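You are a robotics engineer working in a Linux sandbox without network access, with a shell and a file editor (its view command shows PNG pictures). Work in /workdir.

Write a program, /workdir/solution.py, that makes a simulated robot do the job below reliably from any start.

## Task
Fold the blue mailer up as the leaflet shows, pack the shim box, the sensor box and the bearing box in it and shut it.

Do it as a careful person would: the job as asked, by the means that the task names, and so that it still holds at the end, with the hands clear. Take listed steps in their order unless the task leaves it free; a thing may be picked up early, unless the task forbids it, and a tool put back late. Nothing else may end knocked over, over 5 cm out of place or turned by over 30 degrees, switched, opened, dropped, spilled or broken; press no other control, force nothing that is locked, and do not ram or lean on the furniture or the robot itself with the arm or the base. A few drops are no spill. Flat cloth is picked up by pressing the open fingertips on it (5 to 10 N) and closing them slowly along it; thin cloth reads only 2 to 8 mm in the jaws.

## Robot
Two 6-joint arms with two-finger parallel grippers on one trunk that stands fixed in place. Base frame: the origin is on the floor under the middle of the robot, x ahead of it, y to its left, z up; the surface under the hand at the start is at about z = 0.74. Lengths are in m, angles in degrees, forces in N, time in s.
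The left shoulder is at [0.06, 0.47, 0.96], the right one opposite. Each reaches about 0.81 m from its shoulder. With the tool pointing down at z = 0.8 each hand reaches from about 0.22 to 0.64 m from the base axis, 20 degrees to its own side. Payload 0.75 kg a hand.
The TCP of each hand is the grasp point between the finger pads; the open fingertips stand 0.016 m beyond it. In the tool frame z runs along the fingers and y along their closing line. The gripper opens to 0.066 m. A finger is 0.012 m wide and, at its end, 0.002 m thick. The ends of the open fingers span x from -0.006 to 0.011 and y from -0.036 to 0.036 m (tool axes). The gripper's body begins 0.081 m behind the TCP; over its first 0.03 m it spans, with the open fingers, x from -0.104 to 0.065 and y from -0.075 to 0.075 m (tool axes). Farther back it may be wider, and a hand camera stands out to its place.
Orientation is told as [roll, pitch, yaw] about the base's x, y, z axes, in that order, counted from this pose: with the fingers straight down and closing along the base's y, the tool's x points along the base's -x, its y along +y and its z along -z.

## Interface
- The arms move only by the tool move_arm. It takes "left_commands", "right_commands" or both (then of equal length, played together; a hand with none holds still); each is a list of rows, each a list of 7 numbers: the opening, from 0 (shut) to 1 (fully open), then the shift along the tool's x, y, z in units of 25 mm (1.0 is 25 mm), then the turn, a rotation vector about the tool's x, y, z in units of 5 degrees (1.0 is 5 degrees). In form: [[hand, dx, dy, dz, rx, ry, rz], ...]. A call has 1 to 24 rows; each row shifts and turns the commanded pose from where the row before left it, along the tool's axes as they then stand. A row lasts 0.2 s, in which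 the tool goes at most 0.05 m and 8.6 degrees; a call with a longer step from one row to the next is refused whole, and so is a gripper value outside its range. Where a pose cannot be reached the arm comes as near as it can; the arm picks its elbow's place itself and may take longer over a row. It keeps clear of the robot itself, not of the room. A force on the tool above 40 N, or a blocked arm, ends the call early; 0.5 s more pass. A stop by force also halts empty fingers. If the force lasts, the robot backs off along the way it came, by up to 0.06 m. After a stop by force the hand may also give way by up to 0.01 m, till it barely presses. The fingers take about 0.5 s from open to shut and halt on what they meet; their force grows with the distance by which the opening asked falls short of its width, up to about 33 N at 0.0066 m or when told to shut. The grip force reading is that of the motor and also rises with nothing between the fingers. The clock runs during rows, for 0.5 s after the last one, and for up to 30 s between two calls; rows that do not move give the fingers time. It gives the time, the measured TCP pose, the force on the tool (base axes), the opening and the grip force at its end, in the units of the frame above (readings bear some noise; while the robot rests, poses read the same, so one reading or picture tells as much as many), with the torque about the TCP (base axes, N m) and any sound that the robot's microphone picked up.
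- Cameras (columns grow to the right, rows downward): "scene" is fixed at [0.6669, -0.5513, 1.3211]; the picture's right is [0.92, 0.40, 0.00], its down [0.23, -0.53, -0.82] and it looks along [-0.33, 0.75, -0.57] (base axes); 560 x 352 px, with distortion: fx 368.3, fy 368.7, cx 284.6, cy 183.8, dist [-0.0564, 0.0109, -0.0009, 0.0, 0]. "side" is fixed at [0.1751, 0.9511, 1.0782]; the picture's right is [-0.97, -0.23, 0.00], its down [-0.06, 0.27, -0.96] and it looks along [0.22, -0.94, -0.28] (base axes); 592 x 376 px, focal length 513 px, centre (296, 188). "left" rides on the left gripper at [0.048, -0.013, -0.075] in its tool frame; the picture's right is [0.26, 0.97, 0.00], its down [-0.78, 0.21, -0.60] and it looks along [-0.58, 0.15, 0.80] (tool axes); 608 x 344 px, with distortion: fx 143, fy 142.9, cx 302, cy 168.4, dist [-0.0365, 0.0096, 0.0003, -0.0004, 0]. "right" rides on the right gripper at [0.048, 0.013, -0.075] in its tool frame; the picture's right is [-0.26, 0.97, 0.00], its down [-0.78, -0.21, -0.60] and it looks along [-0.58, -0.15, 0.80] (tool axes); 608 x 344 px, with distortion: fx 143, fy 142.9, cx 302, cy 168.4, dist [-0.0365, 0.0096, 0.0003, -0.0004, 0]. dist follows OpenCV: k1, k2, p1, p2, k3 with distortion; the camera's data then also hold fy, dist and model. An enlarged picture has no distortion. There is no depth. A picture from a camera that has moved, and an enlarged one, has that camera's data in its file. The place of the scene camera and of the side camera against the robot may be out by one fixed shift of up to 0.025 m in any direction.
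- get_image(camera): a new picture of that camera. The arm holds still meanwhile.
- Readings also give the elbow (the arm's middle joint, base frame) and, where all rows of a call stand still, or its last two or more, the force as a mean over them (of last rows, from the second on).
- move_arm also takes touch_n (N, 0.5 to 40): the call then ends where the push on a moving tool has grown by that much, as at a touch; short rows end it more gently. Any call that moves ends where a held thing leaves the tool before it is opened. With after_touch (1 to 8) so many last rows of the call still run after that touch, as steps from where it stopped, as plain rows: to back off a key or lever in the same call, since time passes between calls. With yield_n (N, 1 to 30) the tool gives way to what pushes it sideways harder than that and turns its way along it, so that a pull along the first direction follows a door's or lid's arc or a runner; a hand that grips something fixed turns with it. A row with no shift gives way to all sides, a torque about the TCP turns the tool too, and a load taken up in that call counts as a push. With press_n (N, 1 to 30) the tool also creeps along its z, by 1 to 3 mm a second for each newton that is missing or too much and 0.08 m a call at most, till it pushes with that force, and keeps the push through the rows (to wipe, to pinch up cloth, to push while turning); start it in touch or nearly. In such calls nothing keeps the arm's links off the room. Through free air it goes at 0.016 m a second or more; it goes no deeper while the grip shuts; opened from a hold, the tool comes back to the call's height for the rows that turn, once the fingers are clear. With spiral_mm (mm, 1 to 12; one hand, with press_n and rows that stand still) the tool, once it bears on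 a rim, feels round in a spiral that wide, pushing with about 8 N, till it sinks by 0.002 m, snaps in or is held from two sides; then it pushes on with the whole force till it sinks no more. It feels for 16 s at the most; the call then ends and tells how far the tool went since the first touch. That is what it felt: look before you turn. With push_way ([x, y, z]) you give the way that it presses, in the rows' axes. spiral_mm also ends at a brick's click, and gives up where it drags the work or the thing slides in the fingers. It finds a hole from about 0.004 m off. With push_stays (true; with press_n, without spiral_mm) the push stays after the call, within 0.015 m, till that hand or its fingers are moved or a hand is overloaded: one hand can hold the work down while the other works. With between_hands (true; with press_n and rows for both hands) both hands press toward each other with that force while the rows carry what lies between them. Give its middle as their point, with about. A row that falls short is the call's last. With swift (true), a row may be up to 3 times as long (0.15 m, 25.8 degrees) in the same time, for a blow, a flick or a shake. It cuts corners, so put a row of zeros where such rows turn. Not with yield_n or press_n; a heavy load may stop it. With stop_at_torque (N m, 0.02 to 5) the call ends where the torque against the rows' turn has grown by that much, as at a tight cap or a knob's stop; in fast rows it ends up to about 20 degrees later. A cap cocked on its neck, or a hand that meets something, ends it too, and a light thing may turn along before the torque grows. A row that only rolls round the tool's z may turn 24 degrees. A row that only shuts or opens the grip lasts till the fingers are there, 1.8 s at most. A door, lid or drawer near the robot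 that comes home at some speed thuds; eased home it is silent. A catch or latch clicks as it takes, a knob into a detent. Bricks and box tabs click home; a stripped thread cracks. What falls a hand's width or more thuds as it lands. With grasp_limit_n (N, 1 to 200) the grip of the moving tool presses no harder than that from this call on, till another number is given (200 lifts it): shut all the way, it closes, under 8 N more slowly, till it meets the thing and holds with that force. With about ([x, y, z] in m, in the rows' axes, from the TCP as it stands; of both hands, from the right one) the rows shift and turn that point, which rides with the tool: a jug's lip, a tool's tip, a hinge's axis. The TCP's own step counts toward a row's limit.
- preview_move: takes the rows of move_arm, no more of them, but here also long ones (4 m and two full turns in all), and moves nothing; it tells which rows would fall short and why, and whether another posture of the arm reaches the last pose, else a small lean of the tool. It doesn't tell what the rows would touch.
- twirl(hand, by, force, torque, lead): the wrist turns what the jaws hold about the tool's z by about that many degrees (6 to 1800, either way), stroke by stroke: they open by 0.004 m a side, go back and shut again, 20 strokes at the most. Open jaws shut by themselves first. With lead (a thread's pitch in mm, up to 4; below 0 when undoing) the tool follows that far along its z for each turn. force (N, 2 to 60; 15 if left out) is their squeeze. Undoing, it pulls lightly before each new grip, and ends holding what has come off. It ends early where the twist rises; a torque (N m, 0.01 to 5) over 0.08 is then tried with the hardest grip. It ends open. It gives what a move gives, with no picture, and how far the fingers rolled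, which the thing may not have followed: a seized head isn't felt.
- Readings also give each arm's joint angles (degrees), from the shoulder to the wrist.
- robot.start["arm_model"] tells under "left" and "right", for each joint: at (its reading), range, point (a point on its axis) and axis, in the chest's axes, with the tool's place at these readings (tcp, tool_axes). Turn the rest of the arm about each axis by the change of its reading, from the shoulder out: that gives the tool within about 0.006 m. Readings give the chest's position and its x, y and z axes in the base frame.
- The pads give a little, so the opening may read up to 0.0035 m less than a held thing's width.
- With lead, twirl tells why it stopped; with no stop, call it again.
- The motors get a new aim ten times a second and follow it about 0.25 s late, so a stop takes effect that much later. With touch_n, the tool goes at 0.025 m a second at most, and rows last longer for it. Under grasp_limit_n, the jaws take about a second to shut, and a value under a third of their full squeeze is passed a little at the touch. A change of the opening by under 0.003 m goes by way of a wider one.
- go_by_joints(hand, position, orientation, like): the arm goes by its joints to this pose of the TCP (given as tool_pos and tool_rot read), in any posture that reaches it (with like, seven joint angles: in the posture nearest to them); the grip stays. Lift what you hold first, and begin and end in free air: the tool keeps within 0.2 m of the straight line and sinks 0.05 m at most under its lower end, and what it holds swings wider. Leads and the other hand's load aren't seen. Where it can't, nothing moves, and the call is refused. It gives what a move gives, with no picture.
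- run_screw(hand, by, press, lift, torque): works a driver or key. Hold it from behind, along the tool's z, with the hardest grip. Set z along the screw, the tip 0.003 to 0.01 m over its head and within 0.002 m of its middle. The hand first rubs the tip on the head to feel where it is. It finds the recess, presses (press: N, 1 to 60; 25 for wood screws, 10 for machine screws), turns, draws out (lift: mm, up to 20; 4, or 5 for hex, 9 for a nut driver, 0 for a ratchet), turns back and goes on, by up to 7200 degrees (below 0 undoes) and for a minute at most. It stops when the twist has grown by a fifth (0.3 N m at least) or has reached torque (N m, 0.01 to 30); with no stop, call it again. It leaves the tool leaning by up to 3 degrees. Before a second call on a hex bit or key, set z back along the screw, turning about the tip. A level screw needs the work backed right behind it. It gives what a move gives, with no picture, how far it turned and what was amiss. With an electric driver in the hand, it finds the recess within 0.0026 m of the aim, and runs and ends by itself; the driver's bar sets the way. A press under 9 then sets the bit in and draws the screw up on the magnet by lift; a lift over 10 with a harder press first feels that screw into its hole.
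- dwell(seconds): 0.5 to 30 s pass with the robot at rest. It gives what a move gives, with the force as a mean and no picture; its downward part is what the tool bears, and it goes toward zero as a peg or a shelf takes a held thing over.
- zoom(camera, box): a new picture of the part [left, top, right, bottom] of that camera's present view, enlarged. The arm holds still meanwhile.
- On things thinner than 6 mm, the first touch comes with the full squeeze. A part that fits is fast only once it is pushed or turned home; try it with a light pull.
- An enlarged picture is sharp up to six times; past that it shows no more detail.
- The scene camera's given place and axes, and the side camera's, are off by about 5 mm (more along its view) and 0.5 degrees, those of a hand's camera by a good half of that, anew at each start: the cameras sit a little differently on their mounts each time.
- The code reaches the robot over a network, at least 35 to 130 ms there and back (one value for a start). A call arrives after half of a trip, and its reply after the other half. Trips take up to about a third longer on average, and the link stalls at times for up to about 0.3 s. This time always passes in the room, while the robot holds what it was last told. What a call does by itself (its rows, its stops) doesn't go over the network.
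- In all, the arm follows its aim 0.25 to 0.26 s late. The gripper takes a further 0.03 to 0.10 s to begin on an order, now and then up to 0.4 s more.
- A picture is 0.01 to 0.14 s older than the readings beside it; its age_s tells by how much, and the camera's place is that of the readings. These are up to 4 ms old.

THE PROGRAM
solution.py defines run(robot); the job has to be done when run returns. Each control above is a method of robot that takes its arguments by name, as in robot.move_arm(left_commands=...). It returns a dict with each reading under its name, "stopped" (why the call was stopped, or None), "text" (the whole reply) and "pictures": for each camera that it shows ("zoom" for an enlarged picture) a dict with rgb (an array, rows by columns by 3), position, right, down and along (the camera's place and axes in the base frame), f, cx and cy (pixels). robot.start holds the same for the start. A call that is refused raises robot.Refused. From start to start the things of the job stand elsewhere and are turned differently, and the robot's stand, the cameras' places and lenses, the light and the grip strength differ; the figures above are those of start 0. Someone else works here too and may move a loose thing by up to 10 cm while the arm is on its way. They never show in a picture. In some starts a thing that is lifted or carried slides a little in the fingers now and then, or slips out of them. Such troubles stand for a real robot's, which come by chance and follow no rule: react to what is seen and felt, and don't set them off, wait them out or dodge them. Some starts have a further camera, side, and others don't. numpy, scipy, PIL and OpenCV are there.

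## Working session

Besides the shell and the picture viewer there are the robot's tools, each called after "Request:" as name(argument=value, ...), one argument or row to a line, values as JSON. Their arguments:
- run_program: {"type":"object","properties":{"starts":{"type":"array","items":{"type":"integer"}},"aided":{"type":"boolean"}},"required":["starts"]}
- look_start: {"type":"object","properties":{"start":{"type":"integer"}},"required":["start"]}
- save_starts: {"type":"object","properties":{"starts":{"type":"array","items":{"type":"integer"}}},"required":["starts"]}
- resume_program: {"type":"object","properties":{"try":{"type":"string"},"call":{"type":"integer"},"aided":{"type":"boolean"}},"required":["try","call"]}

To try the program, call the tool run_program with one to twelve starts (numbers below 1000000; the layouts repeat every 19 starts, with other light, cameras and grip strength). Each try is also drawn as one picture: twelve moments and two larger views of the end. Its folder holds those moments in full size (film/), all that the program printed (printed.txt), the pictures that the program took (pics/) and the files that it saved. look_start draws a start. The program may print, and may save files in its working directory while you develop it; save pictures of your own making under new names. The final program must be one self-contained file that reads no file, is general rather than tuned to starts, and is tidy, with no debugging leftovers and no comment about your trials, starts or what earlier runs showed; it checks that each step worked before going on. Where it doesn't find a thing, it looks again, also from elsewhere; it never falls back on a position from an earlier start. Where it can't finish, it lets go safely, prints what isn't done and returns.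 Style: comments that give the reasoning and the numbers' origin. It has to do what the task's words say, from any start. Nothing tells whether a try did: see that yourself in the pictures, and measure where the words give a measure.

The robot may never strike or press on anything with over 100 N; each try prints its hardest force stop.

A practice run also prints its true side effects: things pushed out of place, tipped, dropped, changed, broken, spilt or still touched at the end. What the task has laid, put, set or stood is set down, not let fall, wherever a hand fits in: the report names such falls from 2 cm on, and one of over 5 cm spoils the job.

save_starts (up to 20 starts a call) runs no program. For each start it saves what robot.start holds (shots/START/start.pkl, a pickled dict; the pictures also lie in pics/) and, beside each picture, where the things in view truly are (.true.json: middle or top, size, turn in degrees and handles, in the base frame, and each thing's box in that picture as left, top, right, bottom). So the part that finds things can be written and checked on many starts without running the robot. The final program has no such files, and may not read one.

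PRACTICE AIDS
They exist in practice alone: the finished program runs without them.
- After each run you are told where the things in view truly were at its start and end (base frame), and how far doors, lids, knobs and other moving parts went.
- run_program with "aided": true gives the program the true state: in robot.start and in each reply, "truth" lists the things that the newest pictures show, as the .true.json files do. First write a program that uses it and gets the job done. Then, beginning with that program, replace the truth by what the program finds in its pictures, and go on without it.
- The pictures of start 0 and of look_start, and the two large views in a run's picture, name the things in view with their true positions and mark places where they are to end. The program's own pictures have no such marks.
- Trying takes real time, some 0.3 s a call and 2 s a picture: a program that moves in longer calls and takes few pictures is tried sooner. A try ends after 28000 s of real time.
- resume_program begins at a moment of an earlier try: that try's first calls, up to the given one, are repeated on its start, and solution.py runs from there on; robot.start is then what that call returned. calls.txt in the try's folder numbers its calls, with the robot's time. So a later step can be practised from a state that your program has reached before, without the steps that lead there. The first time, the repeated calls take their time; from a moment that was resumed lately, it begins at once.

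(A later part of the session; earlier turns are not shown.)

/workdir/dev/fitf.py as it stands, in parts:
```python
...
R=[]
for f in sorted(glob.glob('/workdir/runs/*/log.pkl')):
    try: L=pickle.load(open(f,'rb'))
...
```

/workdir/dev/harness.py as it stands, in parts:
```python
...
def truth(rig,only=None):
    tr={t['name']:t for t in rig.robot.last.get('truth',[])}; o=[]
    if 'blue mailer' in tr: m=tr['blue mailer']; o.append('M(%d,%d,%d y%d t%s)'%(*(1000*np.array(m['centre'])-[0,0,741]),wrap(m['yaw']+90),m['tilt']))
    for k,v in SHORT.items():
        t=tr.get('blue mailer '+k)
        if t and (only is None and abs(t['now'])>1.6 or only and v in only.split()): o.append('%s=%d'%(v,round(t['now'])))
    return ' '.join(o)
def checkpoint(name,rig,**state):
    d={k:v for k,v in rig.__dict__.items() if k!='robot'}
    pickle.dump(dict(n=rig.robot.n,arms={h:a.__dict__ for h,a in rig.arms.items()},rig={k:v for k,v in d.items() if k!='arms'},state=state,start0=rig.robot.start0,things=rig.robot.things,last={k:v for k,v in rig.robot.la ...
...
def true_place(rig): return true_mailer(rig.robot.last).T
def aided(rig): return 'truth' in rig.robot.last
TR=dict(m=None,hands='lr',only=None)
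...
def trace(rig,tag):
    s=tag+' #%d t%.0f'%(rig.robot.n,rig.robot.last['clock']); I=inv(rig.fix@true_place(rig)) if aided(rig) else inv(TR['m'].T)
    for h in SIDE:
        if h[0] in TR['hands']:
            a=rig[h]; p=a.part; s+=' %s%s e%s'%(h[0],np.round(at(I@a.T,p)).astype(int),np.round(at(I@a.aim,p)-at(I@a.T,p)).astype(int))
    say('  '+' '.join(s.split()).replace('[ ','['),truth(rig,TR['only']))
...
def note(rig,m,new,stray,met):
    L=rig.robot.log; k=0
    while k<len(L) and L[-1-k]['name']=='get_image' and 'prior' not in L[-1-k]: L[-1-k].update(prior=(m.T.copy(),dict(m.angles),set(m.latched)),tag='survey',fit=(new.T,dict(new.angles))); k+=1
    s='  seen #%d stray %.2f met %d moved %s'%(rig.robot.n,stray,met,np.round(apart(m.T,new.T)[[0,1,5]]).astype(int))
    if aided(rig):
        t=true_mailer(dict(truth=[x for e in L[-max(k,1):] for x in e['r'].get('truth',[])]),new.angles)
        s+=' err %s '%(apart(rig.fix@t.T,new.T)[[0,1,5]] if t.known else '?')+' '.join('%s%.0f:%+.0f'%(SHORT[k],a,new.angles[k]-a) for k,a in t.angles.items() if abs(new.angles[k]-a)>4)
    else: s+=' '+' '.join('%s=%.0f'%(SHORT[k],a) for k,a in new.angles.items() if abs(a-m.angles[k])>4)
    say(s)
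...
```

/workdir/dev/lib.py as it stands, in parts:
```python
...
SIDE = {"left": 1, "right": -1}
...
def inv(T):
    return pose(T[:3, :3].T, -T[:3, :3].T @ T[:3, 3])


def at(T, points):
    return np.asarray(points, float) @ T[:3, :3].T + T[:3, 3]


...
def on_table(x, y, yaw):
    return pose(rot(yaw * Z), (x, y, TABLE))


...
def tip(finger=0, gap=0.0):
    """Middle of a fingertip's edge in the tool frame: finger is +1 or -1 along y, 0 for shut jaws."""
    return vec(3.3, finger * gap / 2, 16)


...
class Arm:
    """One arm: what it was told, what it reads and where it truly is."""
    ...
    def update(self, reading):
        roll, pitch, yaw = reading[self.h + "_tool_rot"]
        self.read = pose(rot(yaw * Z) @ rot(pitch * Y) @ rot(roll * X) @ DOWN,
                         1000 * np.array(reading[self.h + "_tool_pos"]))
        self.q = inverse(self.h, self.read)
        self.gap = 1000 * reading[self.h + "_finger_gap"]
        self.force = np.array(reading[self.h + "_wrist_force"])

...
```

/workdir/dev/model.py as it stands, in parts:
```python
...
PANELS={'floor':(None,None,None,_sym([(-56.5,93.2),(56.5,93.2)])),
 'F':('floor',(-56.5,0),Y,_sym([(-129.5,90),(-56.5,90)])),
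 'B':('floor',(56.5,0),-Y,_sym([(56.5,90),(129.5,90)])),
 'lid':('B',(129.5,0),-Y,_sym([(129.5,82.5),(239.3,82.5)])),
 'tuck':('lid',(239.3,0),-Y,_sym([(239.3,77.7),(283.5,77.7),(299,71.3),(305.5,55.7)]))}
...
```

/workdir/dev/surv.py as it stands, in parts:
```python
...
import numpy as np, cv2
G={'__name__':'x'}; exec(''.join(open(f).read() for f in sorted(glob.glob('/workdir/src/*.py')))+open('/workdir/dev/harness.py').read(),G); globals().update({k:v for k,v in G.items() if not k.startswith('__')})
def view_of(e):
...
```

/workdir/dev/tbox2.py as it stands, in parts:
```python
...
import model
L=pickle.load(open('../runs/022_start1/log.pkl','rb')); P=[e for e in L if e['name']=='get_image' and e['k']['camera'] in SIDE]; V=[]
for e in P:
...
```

```bash
cd /workdir && cat > dev/tr.py <<'E'
# tr.py run first last [hands] [finger] [only]: tips in the true mailer frame, error, force, truth per call
from model import *
import re; from lib import PANELS
src=open('/workdir/dev/harness.py').read(); exec(src[src.index('SHORT='):src.index('def checkpoint')]); exec(src[src.index('PIV='):src.index('def aided')])
d=sys.argv[1] if sys.argv[1]!='-' else sorted(glob.glob('/workdir/runs/*'))[-1]
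if not d.startswith('runs') and not d.startswith('/'): d=sorted(glob.glob('/workdir/runs/*_start'+d))[-1]
L=pickle.load(open(d+'/log.pkl','rb')); hands=[h for h in SIDE if len(sys.argv)<5 or h[0] in sys.argv[4]]
fin=int(sys.argv[5]) if len(sys.argv)>5 else 0
only=sys.argv[6].replace(',',' ') if len(sys.argv)>6 else None
class O: pass
for e in L:
    if 'clock' not in e['r']: continue
    r=O(); r.robot=O(); r.robot.last=e['r']
    if not int(sys.argv[2])-3<=e['n']<=int(sys.argv[3]): continue
    s='%d t%.0f'%(e['n'],e['r']['clock'])
    try: M=e.get('fix',np.eye(4))@true_place(r)
    except Exception: M=on_table(0,0,0)
    if e['n']<int(sys.argv[2]) or e['name']=='get_image': continue
    for h in hands:
        a=Arm.__new__(Arm); a.__dict__.update(e['arms'][h]); a.update(e['r']); part=tip(fin*SIDE[h],a.gap)
        I=lambda v:np.round(v).astype(int)
        p=at(inv(M)@a.T,part); s+=' %s%s e%s F%s g%.0f'%(h[0],I(p),I(at(inv(M)@a.aim,part)-p),I(a.force@M[:3,:3]),a.gap)
    print(re.sub(r'\s+',' ',s).replace('[ ','['),truth(r,only),'STOP' if e['r'].get('stopped') else '')
E
python3 dev/tr.py 19 244 256 lr 1 F,B,Lfe,Rfe | cut -c1-200; python3 dev/tr.py 26 236 248 lr 1 F,B,Lfe,Rfe| cut -c1-200;  python3 dev/tr.py 22 251 263 lr 1 F,B,Lfe,Rfe| cut -c1-200
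```

```text
244 t382 l[-21 86 29] e[1 -8 6] F[-5 6 7] g37 r[26 -83 5] e[0 9 3] F[-1 -1 3] g0 M(423,-4,0 y2 t0) F=147 B=82 Lfe=-28 Rfe=-34 STOP
245 t383 l[-22 86 30] e[1 -7 4] F[-3 3 6] g34 r[25 -83 5] e[-1 10 3] F[-3 -2 2] g0 M(425,-4,0 y2 t0) F=145 B=82 Lfe=-25 Rfe=-27 
246 t386 l[-22 86 31] e[0 -7 4] F[-4 3 5] g34 r[25 -83 5] e[-1 10 3] F[-3 -2 2] g0 M(425,-5,0 y2 t0) F=145 B=82 Lfe=-24 Rfe=-26 
247 t387 l[-22 86 31] e[2 -8 4] F[-6 5 7] g34 r[25 -83 5] e[-1 10 3] F[-3 -2 1] g0 M(425,-5,0 y2 t0) F=145 B=82 Lfe=-24 Rfe=-26 
248 t390 l[-22 86 30] e[1 -7 4] F[-5 5 6] g34 r[26 -83 5] e[-2 10 3] F[-2 -2 1] g0 M(426,-5,0 y2 t0) F=144 B=82 Lfe=-24 Rfe=-25 
249 t391 l[-51 59 86] e[-5 11 -31] F[6 -4 -6] g49 r[24 -83 5] e[-3 10 2] F[2 -1 0] g0 M(435,-3,1 y-4 t0) F=89 B=81 Lfe=-14 Rfe=-19 
250 t393 l[-92 48 93] e[-2 15 -35] F[7 -5 -7] g65 r[24 -83 5] e[-3 10 2] F[0 0 1] g0 M(435,-3,0 y-4 t0) F=89 B=81 Lfe=-14 Rfe=-19 
251 t396 l[-117 142 154] e[-1 11 -27] F[6 -2 -6] g65 r[24 -83 5] e[-3 10 2] F[1 -2 1] g0 M(435,-2,0 y-4 t0) F=89 B=81 Lfe=-14 Rfe=-19 
252 t396 l[-115 147 154] e[1 10 -27] F[6 -3 -7] g65 r[18 -87 58] e[-22 -7 -43] F[5 2 -5] g0 M(451,8,0 y4 t0) F=89 B=80 Lfe=-14 Rfe=-19 
253 t398 l[-115 147 154] e[2 10 -27] F[5 -2 -6] g65 r[-22 -174 121] e[-18 -3 -36] F[8 3 -4] g0 M(451,8,0 y4 t0) Lfe=-14 Rfe=-19 
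254 t404 l[-75 174 153] e[-2 7 -24] F[1 0 -5] g65 r[-22 -191 175] e[-12 1 -31] F[6 2 -2] g66 M(451,8,0 y4 t0) Lfe=-14 Rfe=-19 
255 t406 l[-54 161 189] e[-1 6 -27] F[1 -2 -5] g65 r[-25 -198 192] e[-11 2 -30] F[6 3 -3] g66 M(451,8,0 y4 t0) Lfe=-14 Rfe=-19 
236 t372 l[-24 86 31] e[7 -8 4] F[-5 2 7] g33 r[26 -82 5] e[-1 5 2] F[-1 -1 2] g0 M(425,-1,0 y-4 t0) F=145 B=80 Lfe=-25 Rfe=-26 
237 t373 l[-24 86 31] e[7 -8 4] F[-3 2 8] g33 r[26 -82 5] e[-1 5 2] F[-2 -1 2] g0 M(425,-1,0 y-4 t0) F=145 B=80 Lfe=-25 Rfe=-26 
238 t376 l[-24 86 31] e[7 -8 4] F[-7 3 9] g34 r[26 -83 5] e[-1 5 2] F[-1 -1 0] g0 M(425,-1,0 y-4 t0) F=145 B=80 Lfe=-25 Rfe=-26 
239 t376 l[-24 86 31] e[7 -8 4] F[-8 5 10] g34 r[26 -83 5] e[-1 5 2] F[-1 -1 2] g0 M(425,-1,0 y-4 t0) F=145 B=80 Lfe=-25 Rfe=-26 
240 t380 l[-24 86 31] e[7 -8 4] F[-6 5 9] g34 r[26 -82 5] e[-2 5 2] F[-1 0 1] g0 M(425,-2,0 y-4 t0) F=145 B=80 Lfe=-25 Rfe=-26 
241 t381 l[-53 60 82] e[-3 10 -27] F[8 -3 -6] g48 r[24 -83 5] e[-3 5 2] F[-1 -1 1] g0 M(436,0,1 y-10 t0) F=89 B=79 Lfe=-12 Rfe=-15 
242 t383 l[-93 50 90] e[-2 12 -32] F[6 -2 -6] g64 r[24 -82 5] e[-3 5 2] F[-1 -1 1] g0 M(436,0,0 y-10 t0) F=87 B=79 Lfe=-12 Rfe=-15 
243 t385 l[-117 144 153] e[0 9 -26] F[5 -1 -6] g64 r[24 -82 5] e[-2 5 2] F[-1 -2 1] g0 M(436,0,0 y-10 t0) F=87 B=79 Lfe=-12 Rfe=-14 
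244 t386 l[-115 144 153] e[1 9 -26] F[5 -2 -8] g64 r[14 -86 51] e[-15 -11 -36] F[-1 0 -5] g0 M(452,11,0 y-3 t0) F=87 B=79 Lfe=-12 Rfe=-14 
245 t388 l[-115 144 153] e[1 9 -26] F[4 -2 -6] g64 r[-25 -169 117] e[-12 -10 -32] F[7 4 -5] g0 M(452,11,0 y-3 t0) Lfe=-12 Rfe=-14 
246 t394 l[-69 169 156] e[-1 7 -24] F[1 1 -4] g64 r[-25 -188 172] e[-11 -5 -30] F[9 4 -2] g66 M(452,11,0 y-3 t0) Lfe=-12 Rfe=-14 
247 t395 l[-54 159 186] e[0 5 -24] F[1 1 -5] g64 r[-25 -196 191] e[-9 -3 -29] F[5 4 -3] g66 M(452,11,0 y-3 t0) Lfe=-12 Rfe=-14 
251 t421 l[-26 85 24] e[9 -5 11] F[-12 6 31] g34 r[27 -82 5] e[1 6 3] F[0 0 22] g0 M(427,-7,0 y-1 t0) F=148 B=81 Lfe=-28 Rfe=-33 
252 t422 l[-26 85 24] e[9 -5 11] F[-12 6 30] g34 r[27 -82 5] e[1 6 3] F[0 0 22] g0 M(427,-7,0 y-1 t0) F=148 B=81 Lfe=-28 Rfe=-33 
253 t425 l[-26 85 24] e[9 -5 11] F[-12 7 30] g34 r[27 -82 5] e[1 6 3] F[0 0 22] g0 M(428,-7,0 y-1 t0) F=148 B=81 Lfe=-28 Rfe=-33 
254 t426 l[-26 85 24] e[9 -5 11] F[-11 6 31] g34 r[27 -82 5] e[1 6 3] F[1 0 23] g0 M(428,-7,0 y-1 t0) F=148 B=81 Lfe=-28 Rfe=-33 
255 t429 l[-26 85 24] e[9 -5 11] F[-12 8 30] g34 r[27 -82 5] e[1 6 3] F[1 1 22] g0 M(428,-7,0 y-1 t0) F=148 B=81 Lfe=-28 Rfe=-33 
256 t430 l[-39 80 50] e[1 -2 5] F[5 -4 -8] g49 r[27 -82 5] e[2 6 3] F[0 0 24] g0 M(428,-7,0 y-1 t0) F=112 B=81 Lfe=-13 Rfe=-16 
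257 t432 l[-77 73 57] e[2 2 1] F[6 -3 -8] g64 r[27 -82 5] e[2 6 3] F[1 0 24] g0 M(428,-7,0 y-1 t0) F=89 B=81 Lfe=-13 Rfe=-16 
258 t435 l[-90 167 125] e[1 0 2] F[4 -2 -7] g64 r[27 -82 5] e[2 6 3] F[2 -1 23] g0 M(428,-7,0 y-1 t0) F=89 B=81 Lfe=-13 Rfe=-16 
259 t436 l[-90 168 125] e[1 0 2] F[4 -2 -6] g64 r[27 -82 14] e[0 0 2] F[8 4 -8] g0 M(428,-7,1 y-1 t0) F=89 B=81 Lfe=-13 Rfe=-16 
260 t438 l[-90 168 125] e[1 0 2] F[4 -1 -6] g64 r[-8 -165 85] e[0 0 0] F[7 4 -4] g0 M(428,-7,0 y-1 t0) Lfe=-13 Rfe=-16 
261 t443 l[-50 189 134] e[-1 2 -3] F[2 0 -4] g64 r[-2 -178 143] e[-1 0 0] F[8 4 -3] g66 M(428,-7,0 y-1 t0) Lfe=-13 Rfe=-16 
262 t445 l[-31 177 166] e[-1 2 -4] F[3 -1 -3] g64 r[-3 -184 163] e[-1 1 -1] F[7 4 -3] g66 M(428,-7,0 y-1 t0) Lfe=-13 Rfe=-16 
```

```bash
cd /workdir && python3 dev/tr.py 19 234 245 lr 1 F | cut -c1-200; python3 - <<'E'
import pickle,numpy as np
L=pickle.load(open('runs/076_start19/log.pkl','rb'))
for e in L:
    if e['n'] in (238,239,240,241,242,243,244,245):
        print(e['n'],e['name'],{k:(len(v),np.round(np.sum(v,0)*[0,25,25,25,5,5,5],1).tolist()) if isinstance(v,list) else v for k,v in e['k'].items()},e['r']['stopped'])
        if e['r']['stopped']: print([l for l in e['r']['text'].split('\n') if not l.startswith(('left_','right_','chest'))])
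E
```

```text
234 t364 l[-19 86 27] e[3 -6 7] F[-13 10 32] g35 r[26 -83 4] e[1 7 3] F[-1 -2 32] g0 M(420,-2,0 y3 t0) F=149 
235 t367 l[-19 86 27] e[3 -6 8] F[-13 10 33] g35 r[26 -83 4] e[1 7 3] F[-1 -1 32] g0 M(420,-2,0 y3 t0) F=149 
236 t368 l[-21 86 29] e[2 -7 6] F[-3 4 7] g38 r[26 -83 5] e[1 7 3] F[-1 0 2] g0 M(421,-3,0 y3 t0) F=147 STOP
237 t370 l[-20 86 28] e[2 -6 7] F[-7 3 27] g34 r[26 -83 5] e[0 8 3] F[-1 -1 31] g0 M(422,-3,0 y2 t0) F=148 
238 t373 l[-19 86 28] e[1 -6 7] F[-6 3 26] g34 r[26 -83 4] e[0 8 3] F[-1 -1 32] g0 M(422,-3,0 y2 t0) F=149 
239 t374 l[-19 86 27] e[2 -8 7] F[-11 9 34] g34 r[26 -83 4] e[0 9 3] F[-1 -1 32] g0 M(422,-3,0 y2 t0) F=149 
240 t377 l[-19 86 27] e[2 -7 8] F[-13 10 36] g34 r[26 -83 4] e[0 9 3] F[-1 -1 32] g0 M(422,-3,0 y2 t0) F=149 
241 t377 l[-19 86 27] e[2 -7 8] F[-12 9 35] g34 r[26 -83 4] e[0 9 3] F[-1 -2 32] g0 M(422,-3,0 y2 t0) F=149 
242 t380 l[-19 86 27] e[2 -7 8] F[-12 9 34] g34 r[26 -83 4] e[0 9 3] F[0 -2 32] g0 M(422,-3,0 y2 t0) F=149 
243 t381 l[-19 86 27] e[2 -8 8] F[-12 8 35] g34 r[26 -83 4] e[0 9 3] F[-1 -1 32] g0 M(422,-3,0 y2 t0) F=149 
244 t382 l[-21 86 29] e[1 -8 6] F[-5 6 7] g37 r[26 -83 5] e[0 9 3] F[-1 -1 3] g0 M(423,-4,0 y2 t0) F=147 STOP
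245 t383 l[-22 86 30] e[1 -7 4] F[-3 3 6] g34 r[25 -83 5] e[-1 10 3] F[-3 -2 2] g0 M(425,-4,0 y2 t0) F=145 
238 dwell {'seconds': 2.5} None
239 move_arm {'left_commands': (1, [0.0, -5.8, 1.1, 4.2, -0.3, -0.9, -0.4])} None
240 dwell {'seconds': 2.5} None
241 move_arm {'left_commands': (1, [0.0, 0.0, -0.3, 0.1, 0.0, -0.0, -0.0])} None
242 dwell {'seconds': 2.5} None
243 move_arm {'left_commands': (1, [0.0, 0.0, 0.0, 0.1, 0.0, -0.0, 0.0])} None
244 dwell {'seconds': 2.5} stopped (left hand): the force on the tool passed its limit at 40 N (the readings are from after the stop); the commanded pose is now the measured one
['clock: 381.9', 'stops so far: 3, the hardest at 41 N', 'stopped (left hand): the force on the tool passed its limit at 40 N (the readings are from after the stop); the commanded pose is now the measured one']
245 move_arm {'left_commands': (1, [0.0, 0.1, -0.0, 0.2, 0.1, -0.0, -0.1])} None
```

```bash
cd /workdir && python3 dev/tr.py 29 226 238 lr 1 F,Lfe,Rfe | cut -c1-170; echo; python3 dev/tr.py 22 225 237 lr 1 F,Lfe,Rfe | cut -c1-170; echo 24; python3 dev/tr.py 24 120 162 lr 1 B,Lbe,Rbe,lid | cut -c1-170 | awk 'NR<18 || NR%4==0'
```

```text
226 t370 l[-108 176 82] e[4 0 2] F[1 -1 3] g66 r[29 -80 7] e[1 3 1] F[1 1 23] g0 M(417,-7,0 y3 t0) F=43 Lfe=11 Rfe=1 
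227 t373 l[-107 82 33] e[3 1 1] F[-4 5 5] g66 r[29 -80 7] e[1 3 1] F[0 1 24] g0 M(417,-7,0 y3 t0) F=43 Lfe=11 Rfe=1 
228 t374 l[-98 83 46] e[1 -1 3] F[0 1 -8] g66 r[29 -80 7] e[1 3 1] F[1 1 23] g0 M(417,-7,1 y3 t0) F=50 Lfe=11 Rfe=1 
229 t375 l[-89 84 52] e[2 -1 4] F[-2 1 -8] g66 r[29 -81 7] e[1 3 1] F[2 2 23] g0 M(417,-7,0 y3 t0) F=61 Lfe=11 Rfe=1 
230 t377 l[-77 83 59] e[2 -1 2] F[-8 6 3] g66 r[28 -81 7] e[1 3 1] F[1 2 23] g0 M(418,-7,1 y2 t0) F=73 Lfe=11 Rfe=1 
231 t378 l[-71 79 60] e[-1 -3 4] F[-7 4 4] g66 r[28 -82 6] e[1 4 3] F[1 2 22] g0 M(423,-5,1 y-1 t0) F=78 Lfe=11 Rfe=1 
232 t379 l[-62 78 60] e[2 -1 3] F[-7 5 5] g66 r[27 -82 5] e[1 4 3] F[1 0 21] g0 M(424,-5,0 y-1 t0) F=88 Lfe=11 Rfe=1 
233 t381 l[-53 80 54] e[-2 -5 7] F[-9 3 6] g60 r[27 -82 5] e[1 4 3] F[0 1 21] g0 M(425,-4,0 y-2 t0) F=96 Lfe=11 Rfe=1 
234 t383 l[-52 81 54] e[-3 -5 7] F[-7 2 5] g60 r[27 -82 5] e[1 4 3] F[1 1 23] g0 M(426,-4,0 y-2 t0) F=97 Lfe=11 Rfe=1 
235 t384 l[-51 81 42] e[1 -9 14] F[-8 3 6] g51 r[27 -82 5] e[1 4 3] F[1 2 22] g0 M(429,-3,0 y-5 t0) F=101 Lfe=11 Rfe=1 
236 t386 l[-51 81 42] e[0 -9 14] F[-8 3 6] g51 r[27 -82 5] e[1 5 3] F[1 0 22] g0 M(430,-3,0 y-5 t0) F=101 Lfe=11 Rfe=1 
237 t387 l[-54 81 28] e[10 -9 21] F[-10 3 6] g43 r[27 -82 5] e[0 5 3] F[1 1 21] g0 M(432,-3,0 y-6 t0) F=101 Lfe=10 Rfe=1 
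238 t389 l[-54 81 27] e[9 -9 21] F[-7 4 7] g43 r[27 -82 5] e[0 5 3] F[1 0 22] g0 M(433,-3,0 y-7 t0) F=101 Lfe=10 Rfe=1 

225 t373 l[-106 176 83] e[1 0 0] F[2 -1 4] g66 r[27 -82 5] e[2 4 3] F[2 2 21] g0 M(421,-7,0 y3 t0) F=41 Lfe=10 Rfe=1 
226 t376 l[-104 82 33] e[-1 0 0] F[-2 4 4] g66 r[27 -82 5] e[2 4 3] F[1 1 22] g0 M(421,-7,0 y3 t0) F=41 Lfe=10 Rfe=1 
227 t377 l[-100 83 46] e[2 -1 2] F[-1 1 -8] g66 r[27 -82 5] e[2 4 3] F[-1 2 22] g0 M(421,-7,1 y3 t0) F=46 Lfe=10 Rfe=1 
228 t379 l[-89 82 54] e[2 0 2] F[-2 0 -7] g66 r[27 -82 5] e[2 5 3] F[0 1 22] g0 M(421,-7,1 y3 t0) F=58 Lfe=10 Rfe=1 
229 t380 l[-77 82 61] e[1 1 -1] F[-5 3 0] g66 r[27 -82 5] e[2 5 3] F[-1 1 22] g0 M(421,-7,2 y3 t1) F=70 Lfe=10 Rfe=1 
230 t381 l[-65 82 62] e[1 1 1] F[-8 4 4] g66 r[27 -82 5] e[2 5 3] F[0 2 21] g0 M(421,-7,0 y3 t0) F=82 Lfe=10 Rfe=1 
231 t383 l[-53 80 62] e[3 2 1] F[-6 5 4] g66 r[27 -82 5] e[2 5 3] F[0 1 21] g0 M(422,-7,0 y2 t0) F=94 Lfe=10 Rfe=1 
232 t384 l[-43 81 60] e[1 1 1] F[-8 2 6] g61 r[27 -82 5] e[2 5 3] F[-1 1 20] g0 M(422,-7,1 y2 t0) F=104 Lfe=10 Rfe=1 
233 t386 l[-42 81 59] e[-2 0 2] F[-6 2 5] g59 r[27 -82 5] e[2 5 3] F[1 2 22] g0 M(423,-6,1 y1 t0) F=105 Lfe=10 Rfe=1 
234 t387 l[-34 86 47] e[0 -5 9] F[-6 2 8] g51 r[27 -82 5] e[2 5 3] F[0 2 22] g0 M(424,-6,2 y1 t1) F=120 Lfe=7 Rfe=0 
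235 t389 l[-34 86 46] e[0 -5 10] F[-6 2 7] g51 r[27 -82 5] e[2 5 3] F[1 2 21] g0 M(424,-6,2 y1 t1) F=121 Lfe=6 Rfe=0 
236 t390 l[-30 88 33] e[5 -8 16] F[-5 2 10] g42 r[27 -82 5] e[2 5 3] F[0 4 21] g0 M(425,-6,0 y0 t0) F=135 Lfe=0 Rfe=-1 
237 t393 l[-30 88 32] e[5 -8 16] F[-5 2 10] g42 r[27 -82 5] e[2 5 3] F[1 1 22] g0 M(425,-6,0 y0 t0) F=135 Lfe=-1 Rfe=-1 
24
123 t182 l[-17 184 165] e[-1 0 -3] F[6 -3 -4] g66 r[-39 -15 43] e[1 0 2] F[-2 -8 2] g0 M(405,-4,0 y-3 t0) B=41 Lbe=21 Rbe=0 
124 t183 l[-17 184 165] e[-1 0 -3] F[4 -3 -2] g66 r[-39 -15 11] e[1 0 0] F[-2 -8 4] g0 M(405,-4,0 y-3 t0) B=41 Lbe=21 Rbe=0 
125 t184 l[-17 184 165] e[-1 0 -3] F[4 -3 -2] g66 r[-37 -14 4] e[-1 -1 -2] F[-3 -6 5] g0 M(405,-4,0 y-3 t0) B=41 Lbe=21 Rbe=0 
126 t186 l[-17 184 165] e[-1 0 -3] F[4 -2 -3] g66 r[-39 -16 4] e[2 2 0] F[3 7 19] g0 M(405,-4,0 y-3 t0) B=41 Lbe=21 Rbe=0 
127 t190 l[105 175 82] e[0 0 -1] F[-9 0 4] g66 r[-39 -16 4] e[2 2 0] F[4 5 20] g0 M(405,-4,0 y-3 t0) B=41 Lbe=21 
128 t192 l[103 80 31] e[2 2 1] F[-9 4 5] g66 r[-39 -16 4] e[2 2 0] F[4 4 20] g0 M(405,-4,0 y-3 t0) B=41 lid=0 Lbe=21 
129 t194 l[98 83 44] e[1 -1 3] F[9 -4 -8] g66 r[-39 -16 4] e[2 2 0] F[4 4 21] g0 M(405,-4,0 y-3 t0) B=48 lid=0 Lbe=21 
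130 t195 l[88 83 52] e[0 -1 3] F[11 -3 -9] g66 r[-39 -16 4] e[2 2 0] F[4 4 20] g0 M(405,-4,0 y-3 t0) B=60 lid=0 Lbe=21 
131 t196 l[78 83 57] e[-1 -1 3] F[11 -4 -9] g66 r[-38 -16 4] e[2 2 0] F[4 4 20] g0 M(405,-4,0 y-3 t0) B=72 lid=0 Lbe=21 
132 t198 l[66 83 60] e[-2 -1 3] F[11 -3 -7] g66 r[-38 -16 4] e[2 2 0] F[4 4 21] g0 M(405,-4,0 y-3 t0) B=84 lid=0 Lbe=21 
133 t199 l[52 83 61] e[-3 -2 2] F[11 -4 -8] g66 r[-39 -16 4] e[3 2 0] F[2 3 22] g0 M(404,-3,0 y-2 t0) B=96 lid=0 Lbe=21 
134 t200 l[52 83 60] e[-5 -5 1] F[14 -4 -1] g66 r[-39 -16 3] e[6 1 0] F[1 3 23] g0 M(401,-1,0 y0 t0) B=97 lid=0 Lbe=20 
135 t203 l[52 83 60] e[-4 -5 1] F[13 -2 -1] g66 r[-39 -16 3] e[6 1 0] F[1 3 23] g0 M(400,-1,0 y0 t0) B=97 lid=0 Lbe=20 
136 t204 l[46 83 59] e[-8 -8 -4] F[16 -5 10] g66 r[-38 -16 4] e[9 0 -1] F[-2 -1 26] g0 M(396,1,1 y2 t1) B=103 lid=0 Lbe=19 
137 t207 l[45 83 59] e[-7 -8 -3] F[15 -5 10] g66 r[-38 -16 4] e[9 0 -1] F[-1 2 24] g0 M(396,1,2 y2 t1) B=104 lid=0 Lbe=18 
138 t208 l[54 83 30] e[-7 -22 19] F[15 -4 9] g66 r[-37 -16 4] e[18 -6 0] F[-7 -1 28] g0 M(383,9,0 y11 t0) B=98 lid=0 Lbe=16 
139 t210 l[54 83 30] e[-7 -22 19] F[14 -3 7] g66 r[-37 -16 3] e[18 -6 0] F[-7 -2 28] g0 M(383,9,0 y11 t0) B=99 lid=0 Lbe=16 
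142 t216 l[55 86 25] e[-23 -20 9] F[19 -8 10] g66 r[-37 -16 3] e[20 -9 0] F[-11 -5 30] g0 M(378,12,0 y14 t0) B=100 lid=0 Lbe=14 
146 t224 l[54 86 25] e[-22 -20 10] F[16 -6 13] g66 r[-37 -16 4] e[20 -10 0] F[-9 -4 30] g0 M(378,13,1 y14 t0) B=104 lid=0 Lbe=10 
150 t232 l[50 84 19] e[-16 -20 15] F[12 -2 2] g66 r[-37 -16 4] e[21 -10 0] F[-10 -3 30] g0 M(376,14,0 y15 t0) B=117 lid=0 Lbe=3 
154 t240 l[48 80 23] e[-15 -15 11] F[7 2 -3] g66 r[-37 -16 4] e[21 -10 0] F[-10 -3 29] g0 M(376,14,0 y15 t0) B=116 lid=0 Lbe=3 
158 t248 l[52 62 47] e[2 -4 8] F[-4 5 4] g66 r[-37 -16 4] e[20 -10 0] F[-9 -3 28] g0 M(376,14,0 y15 t0) B=99 lid=0 Lbe=10 
162 t256 l[117 139 126] e[-1 -1 2] F[6 -3 -5] g66 r[-94 -124 102] e[-1 1 1] F[4 8 -4] g0 M(379,13,0 y14 t0) lid=0 Lbe=10 
```

```bash
cd /workdir && cat src/e_fold.py src/d_see.py
```

```text
# ---------------------------------------------------------------- ways of working the card

def shift_blank(rig, mailer, goal):
    """Slide the mailer to goal under a fingertip of each hand: the pads grip the card far better
    than the table does, so the hands' readings also tell where it has got to. Of four spots on
    its half, each hand takes the one nearest to x = 340, well within reach and off the trunk."""
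    spots = (0, 150), (45, 150), (90, 115), (185, 110)
    poses = {h: placed(tilted(-80 * s, 18, -20 * s),
                       min((at(mailer.T, (x, s * y, CARD + 0.7)) for x, y in spots), key=lambda p: abs(p[0] - 340)))
             for h, s in SIDE.items()}
    rig.travel({h: (pose(p=50 * Z) @ poses[h], 0) for h in SIDE})
    rig.hold(poses, 5)
    before = np.array([at(inv(mailer.T) @ rig[h].T, tip()) for h in SIDE])
    # The table's drag (friction about 0.5) is given to the joints too, or the fingers would dig in.
    way = np.array([at(blend(mailer.T, goal, t), before) for t in np.linspace(0, 1, 6)])
    rig.move({h: [(placed(poses[h][:3, :3], b), 0, 3 * (b - a) / (np.linalg.norm(b - a) + 1) - 5 * Z)
                  for a, b in zip(way[:-1, k], way[1:, k])] for k, h in enumerate(SIDE)}, 40)
    after = np.array([at(rig[h].T, tip()) for h in SIDE])
    yaw = np.degrees(np.diff([np.arctan2(*(p[0] - p[1])[1::-1]) for p in (before, after)]))[0]
    mailer.T = on_table(*(after.mean(0) - rot(yaw * Z) @ before.mean(0))[:2], yaw)
    rig.let_up(*SIDE, by=50)


def lift_edge(rig, h, edge, length, tilt, angle, seconds, newtons):
    """Raise a flat flap by its cut edge and keep it up till its crease has taken a set; tells whether
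    it stayed up. edge is a frame at the foot of the edge, with x outward. One fingertip lands on the
    table just outside, closes on the edge with a limited force, and rises with it by friction. The
    other finger either stands on the card behind the crease (tilt None) or hovers over the flap."""
    arm, clear, axis = rig[h], 3.0, edge[:3, 1]
    lean = np.degrees(2.8 / FULL_GAP) if tilt is None else tilt
    R = max((edge[:3, :3] @ rot(lean * Y) @ rot(yaw * Z) @ DOWN for yaw in (90, -90)),
            key=lambda R: -abs(inverse(h, placed(R, edge[:3, 3]))[5]))
    finger = np.sign(R[:, 1] @ edge[:3, 0])

    def to(z):
        return placed(R, at(edge, (clear, 0, z)), tip(finger, FULL_GAP))
    rig.move({h: [(to(35), FULL_GAP)]}, 200, 50)
    rig.move({h: [to(8)]}, 60)
    rig.settle(h, within=1.5)
    rig.move({h: [to(-2)]}, 15, free=False)
    arm.from_here()
    T, shut = arm.T, FULL_GAP - 14
    if tilt is None:
        arm.part, arm.drag, arm.push = tip(-finger, FULL_GAP), np.zeros(6), -10 * Z
        pivot = at(T, arm.part)
        T = pose(p=-clear / 2 * edge[:3, 0]) @ T
        rig.move({h: [(turn_about(pivot, 0.5 * axis) @ T, shut)] + [turn_about(pivot, 0.5 * axis) @ T] * 4},
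                 free=False, squeeze=newtons)
        way = [turn_about(pivot, -a * length / (FULL_GAP - clear) * axis) @ T for a in np.linspace(0, angle, 9)[1:]]
    else:
        shut = FULL_GAP - 22
        rig.move({h: [(T, shut)] + [T] * 6}, free=False, squeeze=newtons)
        way = [turn_about(at(edge, (-length, 0, CARD / 2)), -a * axis) @ T for a in np.linspace(0, angle, 9)[1:]]
    try:
        rig.move({h: way}, 20, 10, free=False)
        if arm.gap > shut + 2:
            rig.wait(seconds)
    except GiveUp:
        pass
    held = arm.gap > shut + 2
    arm.from_here()
    arm.part, arm.push = tip(), NO_PUSH
    rig.move({h: [(arm.aim, FULL_GAP), pose(p=15 * Z + 6 * edge[:3, 0]) @ arm.aim]}, 60, free=False, least=0.4)
    return held


# ---------------------------------------------------------------- keeping track of the mailer

def beside(mailer, h):
    """Above the side flap and ahead of the lid's wing: from here a hand sees the whole mailer, and gets
    anywhere without brushing the card."""
    return placed(mailer.tool(h, -70, 25, -130), at(mailer.T, (-35, 200 * SIDE[h], 150)))


def side_creases(h):
    return [h + " outer wall", h + " wall top", h + " inner wall"]


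def lies_flat(mailer, name):
    return name == "floor" or abs(mailer.angles[name]) < 2 and lies_flat(mailer, PANELS[name][0])


def glance(rig, mailer, hands, off=2.0, loose=(), unsure=()):
    """Correct the mailer from what these hands see where they are; it may be off by that many mm. The loose
    creases may be off by 15 degrees and the unsure ones by any angle. Tells whether the pictures agree."""
    def spread(name):
        if name in loose or name in unsure:
            return 15
        fixed = lies_flat(mailer, name) or name.split()[0] in mailer.latched and "wing" not in name
        return 0.5 if fixed else 5
    new, stray, met = fit_mailer([rig.look(h) for h in hands], mailer,
                                 vec(off, off, off / 2.5, *map(spread, mailer.angles)), unsure)
    note(rig, mailer, new, stray, met)
    # A true fit has up to 0.14 of its silhouette off the blue, which is the white print.
    if stray > 0.2 or met < 50 * len(hands):
        return False
    mailer.T = new.T
    for name, angle in new.angles.items():
        if spread(name) > 0.5:
            mailer.angles[name] = max(angle, 0) if lies_flat(mailer, PANELS[name][0]) else angle
    return True


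def survey(rig, mailer, loose=(), unsure=()):
    """Both hands, free of the card, look at the mailer: from beside it, and if they cannot make it out
    there, from higher up."""
    for rise, off in ((0, 10), (70, 30), (130, 30)):
        rig.travel({h: (pose(p=rise * vec(-0.3, 0.4 * s, 1)) @ beside(mailer, h), FULL_GAP) for h, s in SIDE.items()})
        before = mailer.T
        if glance(rig, mailer, SIDE, off, loose, unsure):
            if not rise and np.linalg.norm(apart(before, mailer.T)) < 30:
                return
            rig.travel({h: (beside(mailer, h), FULL_GAP) for h in SIDE})
            if glance(rig, mailer, SIDE, 5, loose):
                return
        unsure = [name for name in mailer.angles if name.split()[0] not in mailer.latched or "wing" in name]
    raise GiveUp("the mailer cannot be made out")
```

```bash
cd /workdir && ls runs/076_start24/film runs/076_start24/pics | head -30; python3 dev/tr.py 24 92 113 lr 1 B,Lbe,lid | cut -c1-170; echo 28; python3 dev/tr.py 28 80 102 lr 1 B,Lbe,lid | cut -c1-170; echo 22;  python3 dev/tr.py 22 104 120 l 1 B,Lbe,lid | cut -c1-170
```

```text
runs/076_start24/film:
00_0s.png
01_20s.png
02_38s.png
03_63s.png
04_85s.png
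05_105s.png
06_128s.png
07_152s.png
08_190s.png
09_236s.png
10_262s.png
11_316s.png

runs/076_start24/pics:
000_left.json
000_left.png
000_right.json
000_right.png
000_scene.json
000_scene.png
000_side.json
000_side.png
001_scene.json
001_scene.png
004_left.json
004_left.png
007_left.json
007_left.png
009_left.json
92 t122 l[94 137 22] e[-1 -1 0] F[-8 9 13] g60 r[-18 -149 139] e[-1 -2 1] F[-1 -3 1] g0 M(343,-7,1 y-1 t0) B=0 lid=0 Lbe=24 
93 t128 l[94 137 22] e[-1 -1 0] F[-5 8 13] g60 r[-18 -148 139] e[-1 -2 1] F[0 -3 1] g0 M(343,-7,1 y-1 t0) B=0 lid=0 Lbe=24 
94 t129 l[94 149 38] e[-1 -2 0] F[12 -13 -5] g66 r[-19 -147 139] e[-2 -2 1] F[-1 -2 0] g0 M(344,-9,1 y-1 t0) B=0 lid=0 Lbe=9 
95 t132 l[105 149 4] e[-2 1 0] F[-7 3 5] g66 r[-19 -147 139] e[-2 -2 1] F[0 -3 1] g0 M(344,-9,1 y-1 t0) B=0 lid=0 Lbe=9 
96 t133 l[105 149 4] e[-2 1 1] F[8 -3 -7] g66 r[-19 -147 139] e[-2 -2 1] F[-1 -2 0] g0 M(344,-9,1 y-1 t0) B=0 lid=0 Lbe=9 
97 t134 l[105 149 5] e[-2 1 0] F[8 -2 -8] g66 r[-19 -147 139] e[-2 -2 1] F[-1 -2 0] g0 M(344,-9,1 y-1 t0) B=0 lid=0 Lbe=9 
98 t135 l[103 150 4] e[0 0 0] F[8 -3 -7] g66 r[-19 -147 139] e[-2 -2 1] F[-1 -2 1] g0 M(344,-9,1 y-1 t0) B=0 lid=0 Lbe=9 
99 t137 l[102 150 4] e[1 0 0] F[8 -2 -6] g66 r[4 -10 43] e[0 0 1] F[-3 -10 2] g0 M(344,-9,1 y-1 t0) B=0 Lbe=9 
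100 t138 l[102 150 4] e[1 0 0] F[7 -2 -6] g66 r[4 -11 11] e[1 1 1] F[-3 -6 3] g0 M(344,-9,1 y-1 t0) B=0 Lbe=9 
101 t139 l[101 150 4] e[1 0 0] F[7 -2 -6] g66 r[4 -10 4] e[0 -1 -2] F[-3 -6 5] g0 M(344,-8,0 y-1 t0) B=0 Lbe=9 
102 t141 l[102 150 4] e[1 0 0] F[6 -3 -6] g66 r[4 -10 3] e[1 1 0] F[4 3 12] g0 M(344,-8,0 y-1 t0) B=0 Lbe=9 
103 t144 l[104 101 5] e[-4 -3 2] F[-7 6 3] g66 r[4 -10 3] e[1 3 0] F[1 0 16] g0 M(344,-11,0 y-5 t0) B=1 lid=0 Lbe=24 
104 t145 l[105 97 9] e[-2 -3 3] F[-5 4 2] g66 r[4 -10 3] e[0 4 0] F[2 0 16] g0 M(345,-11,0 y-5 t0) B=5 lid=0 Lbe=26 
105 t146 l[102 98 20] e[-3 -4 4] F[-7 5 0] g66 r[4 -10 3] e[1 4 0] F[1 -1 16] g0 M(345,-11,0 y-5 t0) B=19 lid=0 Lbe=24 
106 t148 l[95 98 33] e[-3 -5 4] F[-5 7 0] g66 r[3 -10 3] e[1 4 0] F[1 -1 16] g0 M(345,-11,0 y-5 t0) B=36 lid=0 Lbe=25 
107 t150 l[86 99 41] e[-2 -7 4] F[13 2 -12] g66 r[4 -10 3] e[1 4 0] F[1 -1 16] g0 M(344,-11,0 y-5 t0) B=50 lid=0 Lbe=25 
108 t151 l[75 98 48] e[-1 -7 4] F[12 3 -10] g66 r[4 -10 3] e[1 4 0] F[0 -3 15] g0 M(344,-11,0 y-5 t0) B=65 lid=0 Lbe=26 
109 t152 l[61 98 51] e[2 -8 6] F[11 5 -9] g66 r[4 -10 3] e[1 4 0] F[0 -1 16] g0 M(344,-11,0 y-5 t0) B=81 lid=0 Lbe=31 
110 t153 l[54 98 50] e[4 -8 7] F[11 6 -8] g66 r[4 -10 3] e[1 4 0] F[0 -2 16] g0 M(344,-11,0 y-5 t0) B=89 lid=0 Lbe=36 
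111 t162 l[51 95 51] e[7 -5 7] F[9 6 -7] g66 r[4 -10 3] e[1 4 0] F[0 -2 18] g0 M(344,-11,0 y-5 t0) B=94 lid=0 Lbe=41 
112 t164 l[90 91 42] e[-2 2 1] F[-5 2 4] g66 r[4 -10 3] e[1 4 0] F[0 -1 16] g0 M(344,-11,0 y-5 t0) B=52 lid=0 Lbe=21 
113 t167 l[87 185 107] e[-2 0 1] F[8 -2 -6] g66 r[4 -10 3] e[1 4 0] F[1 -2 16] g0 M(344,-11,0 y-5 t0) B=46 Lbe=21 
28
80 t102 l[91 145 7] e[1 0 1] F[9 -8 -5] g66 r[-19 -149 141] e[-1 -1 -1] F[-1 -2 1] g0 M(342,14,1 y-1 t0) B=0 lid=0 Lbe=0 
81 t103 l[94 144 0] e[-2 1 -2] F[-4 4 5] g66 r[-19 -149 141] e[-1 -1 -1] F[-1 -2 2] g0 M(343,14,1 y-1 t0) B=0 lid=0 Lbe=0 
82 t105 l[94 142 0] e[0 -1 0] F[3 -2 10] g63 r[-19 -149 141] e[-1 -1 -1] F[0 -2 2] g0 M(343,14,1 y-1 t0) B=0 lid=0 Lbe=0 
83 t109 l[93 139 21] e[0 -2 0] F[-9 8 15] g58 r[-19 -148 141] e[-1 -2 -1] F[0 -2 1] g0 M(343,13,1 y-1 t0) B=0 lid=0 Lbe=23 
84 t115 l[93 139 21] e[0 -2 0] F[-7 7 16] g58 r[-19 -148 141] e[-1 -2 -1] F[0 -1 1] g0 M(343,13,1 y-1 t0) B=0 lid=0 Lbe=23 
85 t116 l[91 152 36] e[1 -2 1] F[12 -12 -4] g66 r[-19 -146 141] e[-1 -2 -1] F[0 -2 1] g0 M(343,12,1 y-1 t0) B=0 lid=0 Lbe=8 
86 t119 l[106 152 5] e[-3 0 0] F[-6 2 5] g66 r[-19 -146 141] e[-1 -2 -1] F[1 -1 0] g0 M(343,12,1 y-1 t0) B=0 lid=0 Lbe=8 
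87 t120 l[106 151 6] e[-3 1 -2] F[6 -1 -3] g66 r[-19 -146 141] e[-1 -2 -1] F[0 -1 1] g0 M(343,12,1 y-1 t0) B=0 lid=0 Lbe=8 
88 t121 l[104 151 5] e[-1 1 -1] F[7 -1 -6] g66 r[-19 -146 141] e[-1 -2 -1] F[0 -1 1] g0 M(343,12,1 y-1 t0) B=0 lid=0 Lbe=8 
89 t122 l[102 152 4] e[1 0 0] F[6 -2 -6] g66 r[-19 -146 141] e[-1 -2 -1] F[-1 -2 0] g0 M(343,12,1 y-1 t0) B=0 lid=0 Lbe=8 
90 t124 l[102 151 4] e[1 0 0] F[4 -1 -6] g66 r[2 -12 41] e[2 3 4] F[-3 -11 2] g0 M(343,12,1 y-1 t0) B=0 Lbe=8 
91 t125 l[102 151 4] e[1 0 0] F[4 -1 -5] g66 r[3 -9 9] e[1 1 2] F[-4 -9 3] g0 M(343,12,1 y-1 t0) B=0 Lbe=8 
92 t126 l[101 151 4] e[1 0 0] F[3 -2 -6] g66 r[4 -7 4] e[0 -1 -2] F[-5 -10 6] g0 M(344,13,0 y-1 t0) B=0 Lbe=8 
93 t127 l[101 151 5] e[1 0 0] F[3 -1 -4] g66 r[4 -7 3] e[0 0 0] F[3 1 13] g0 M(343,13,0 y-1 t0) B=0 Lbe=8 
94 t130 l[106 143 7] e[-20 -30 0] F[-8 12 6] g66 r[3 -6 3] e[-1 5 0] F[0 -3 19] g0 M(345,7,0 y-12 t0) B=0 Lbe=6 
95 t132 l[106 143 12] e[-19 -31 0] F[-8 11 6] g66 r[3 -5 3] e[-1 5 0] F[0 -3 20] g0 M(345,6,0 y-14 t0) B=0 Lbe=11 
96 t133 l[104 134 34] e[-21 -23 -10] F[-1 6 6] g66 r[3 -5 3] e[-1 5 0] F[-1 -3 18] g0 M(345,6,0 y-14 t0) B=0 Lbe=35 
97 t135 l[90 125 45] e[-15 -15 -8] F[-4 4 6] g66 r[3 -5 3] e[-1 5 0] F[-1 -2 18] g0 M(345,6,0 y-14 t0) B=1 Lbe=49 
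98 t136 l[63 100 50] e[5 8 -5] F[8 -1 -7] g66 r[3 -5 3] e[-1 5 0] F[-1 -3 19] g0 M(345,6,0 y-14 t0) B=1 Lbe=82 
99 t137 l[51 97 52] e[7 8 0] F[8 -1 -9] g66 r[3 -5 3] e[-1 5 0] F[0 -3 17] g0 M(345,6,0 y-14 t0) B=0 Lbe=39 
100 t139 l[45 100 56] e[2 3 1] F[7 0 -7] g66 r[3 -5 3] e[-1 5 0] F[1 -3 18] g0 M(345,6,0 y-14 t0) B=0 Lbe=39 
101 t140 l[41 101 57] e[0 1 1] F[8 0 -8] g66 r[3 -5 3] e[-1 5 0] F[0 -3 18] g0 M(345,6,0 y-14 t0) B=0 Lbe=39 
102 t148 l[41 101 58] e[0 1 0] F[4 0 -6] g66 r[3 -5 3] e[-1 5 0] F[0 -4 18] g0 M(345,6,0 y-14 t0) B=0 Lbe=39 
22
104 t145 l[93 142 1] e[0 -4 0] F[2 -1 13] g60 M(345,3,1 y-2 t0) B=0 lid=0 Lbe=0 
105 t149 l[92 138 21] e[-1 -3 1] F[-8 9 15] g59 M(345,3,1 y-2 t0) B=0 lid=0 Lbe=23 
106 t154 l[92 138 21] e[-1 -3 1] F[-6 8 14] g59 M(345,3,1 y-2 t0) B=0 lid=0 Lbe=23 
107 t156 l[93 150 36] e[-1 -1 1] F[9 -11 -5] g66 M(345,1,1 y-2 t0) B=0 lid=0 Lbe=8 
108 t159 l[105 153 3] e[-2 -2 1] F[-6 3 5] g66 M(345,1,1 y-2 t0) B=0 lid=0 Lbe=8 
109 t160 l[105 152 3] e[-3 -1 1] F[7 -3 -4] g66 M(345,1,1 y-2 t0) B=0 lid=0 Lbe=8 
110 t161 l[104 152 4] e[-1 -1 1] F[7 -2 -6] g66 M(345,1,1 y-2 t0) B=0 lid=0 Lbe=8 
111 t162 l[104 152 4] e[-1 -1 1] F[7 -1 -7] g66 M(345,1,1 y-2 t0) B=0 lid=0 Lbe=8 
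112 t164 l[102 151 4] e[0 0 1] F[7 -1 -6] g66 M(345,1,1 y-2 t0) B=0 Lbe=8 
113 t165 l[102 151 4] e[0 0 0] F[7 -2 -6] g66 M(345,1,1 y-2 t0) B=0 Lbe=8 
114 t166 l[102 150 4] e[1 0 0] F[6 -3 -6] g66 M(346,2,0 y-2 t0) B=0 Lbe=8 
115 t167 l[102 150 4] e[1 0 0] F[6 -2 -6] g66 M(346,2,0 y-2 t0) B=0 Lbe=8 
116 t170 l[110 94 4] e[-3 -4 3] F[-6 7 3] g66 M(345,2,0 y-2 t0) B=3 lid=0 Lbe=24 
117 t171 l[111 90 6] e[-1 -5 6] F[-6 5 2] g66 M(346,1,0 y-3 t0) B=6 lid=0 Lbe=21 
118 t173 l[107 90 20] e[-2 -5 4] F[-6 4 0] g66 M(346,1,1 y-3 t0) B=20 lid=0 Lbe=17 
119 t175 l[100 91 33] e[-3 -5 4] F[-4 5 0] g66 M(346,1,0 y-3 t0) B=36 lid=0 Lbe=13 
120 t176 l[92 91 43] e[-1 -6 3] F[13 1 -12] g66 M(345,1,0 y-3 t0) B=50 lid=0 Lbe=12 
```

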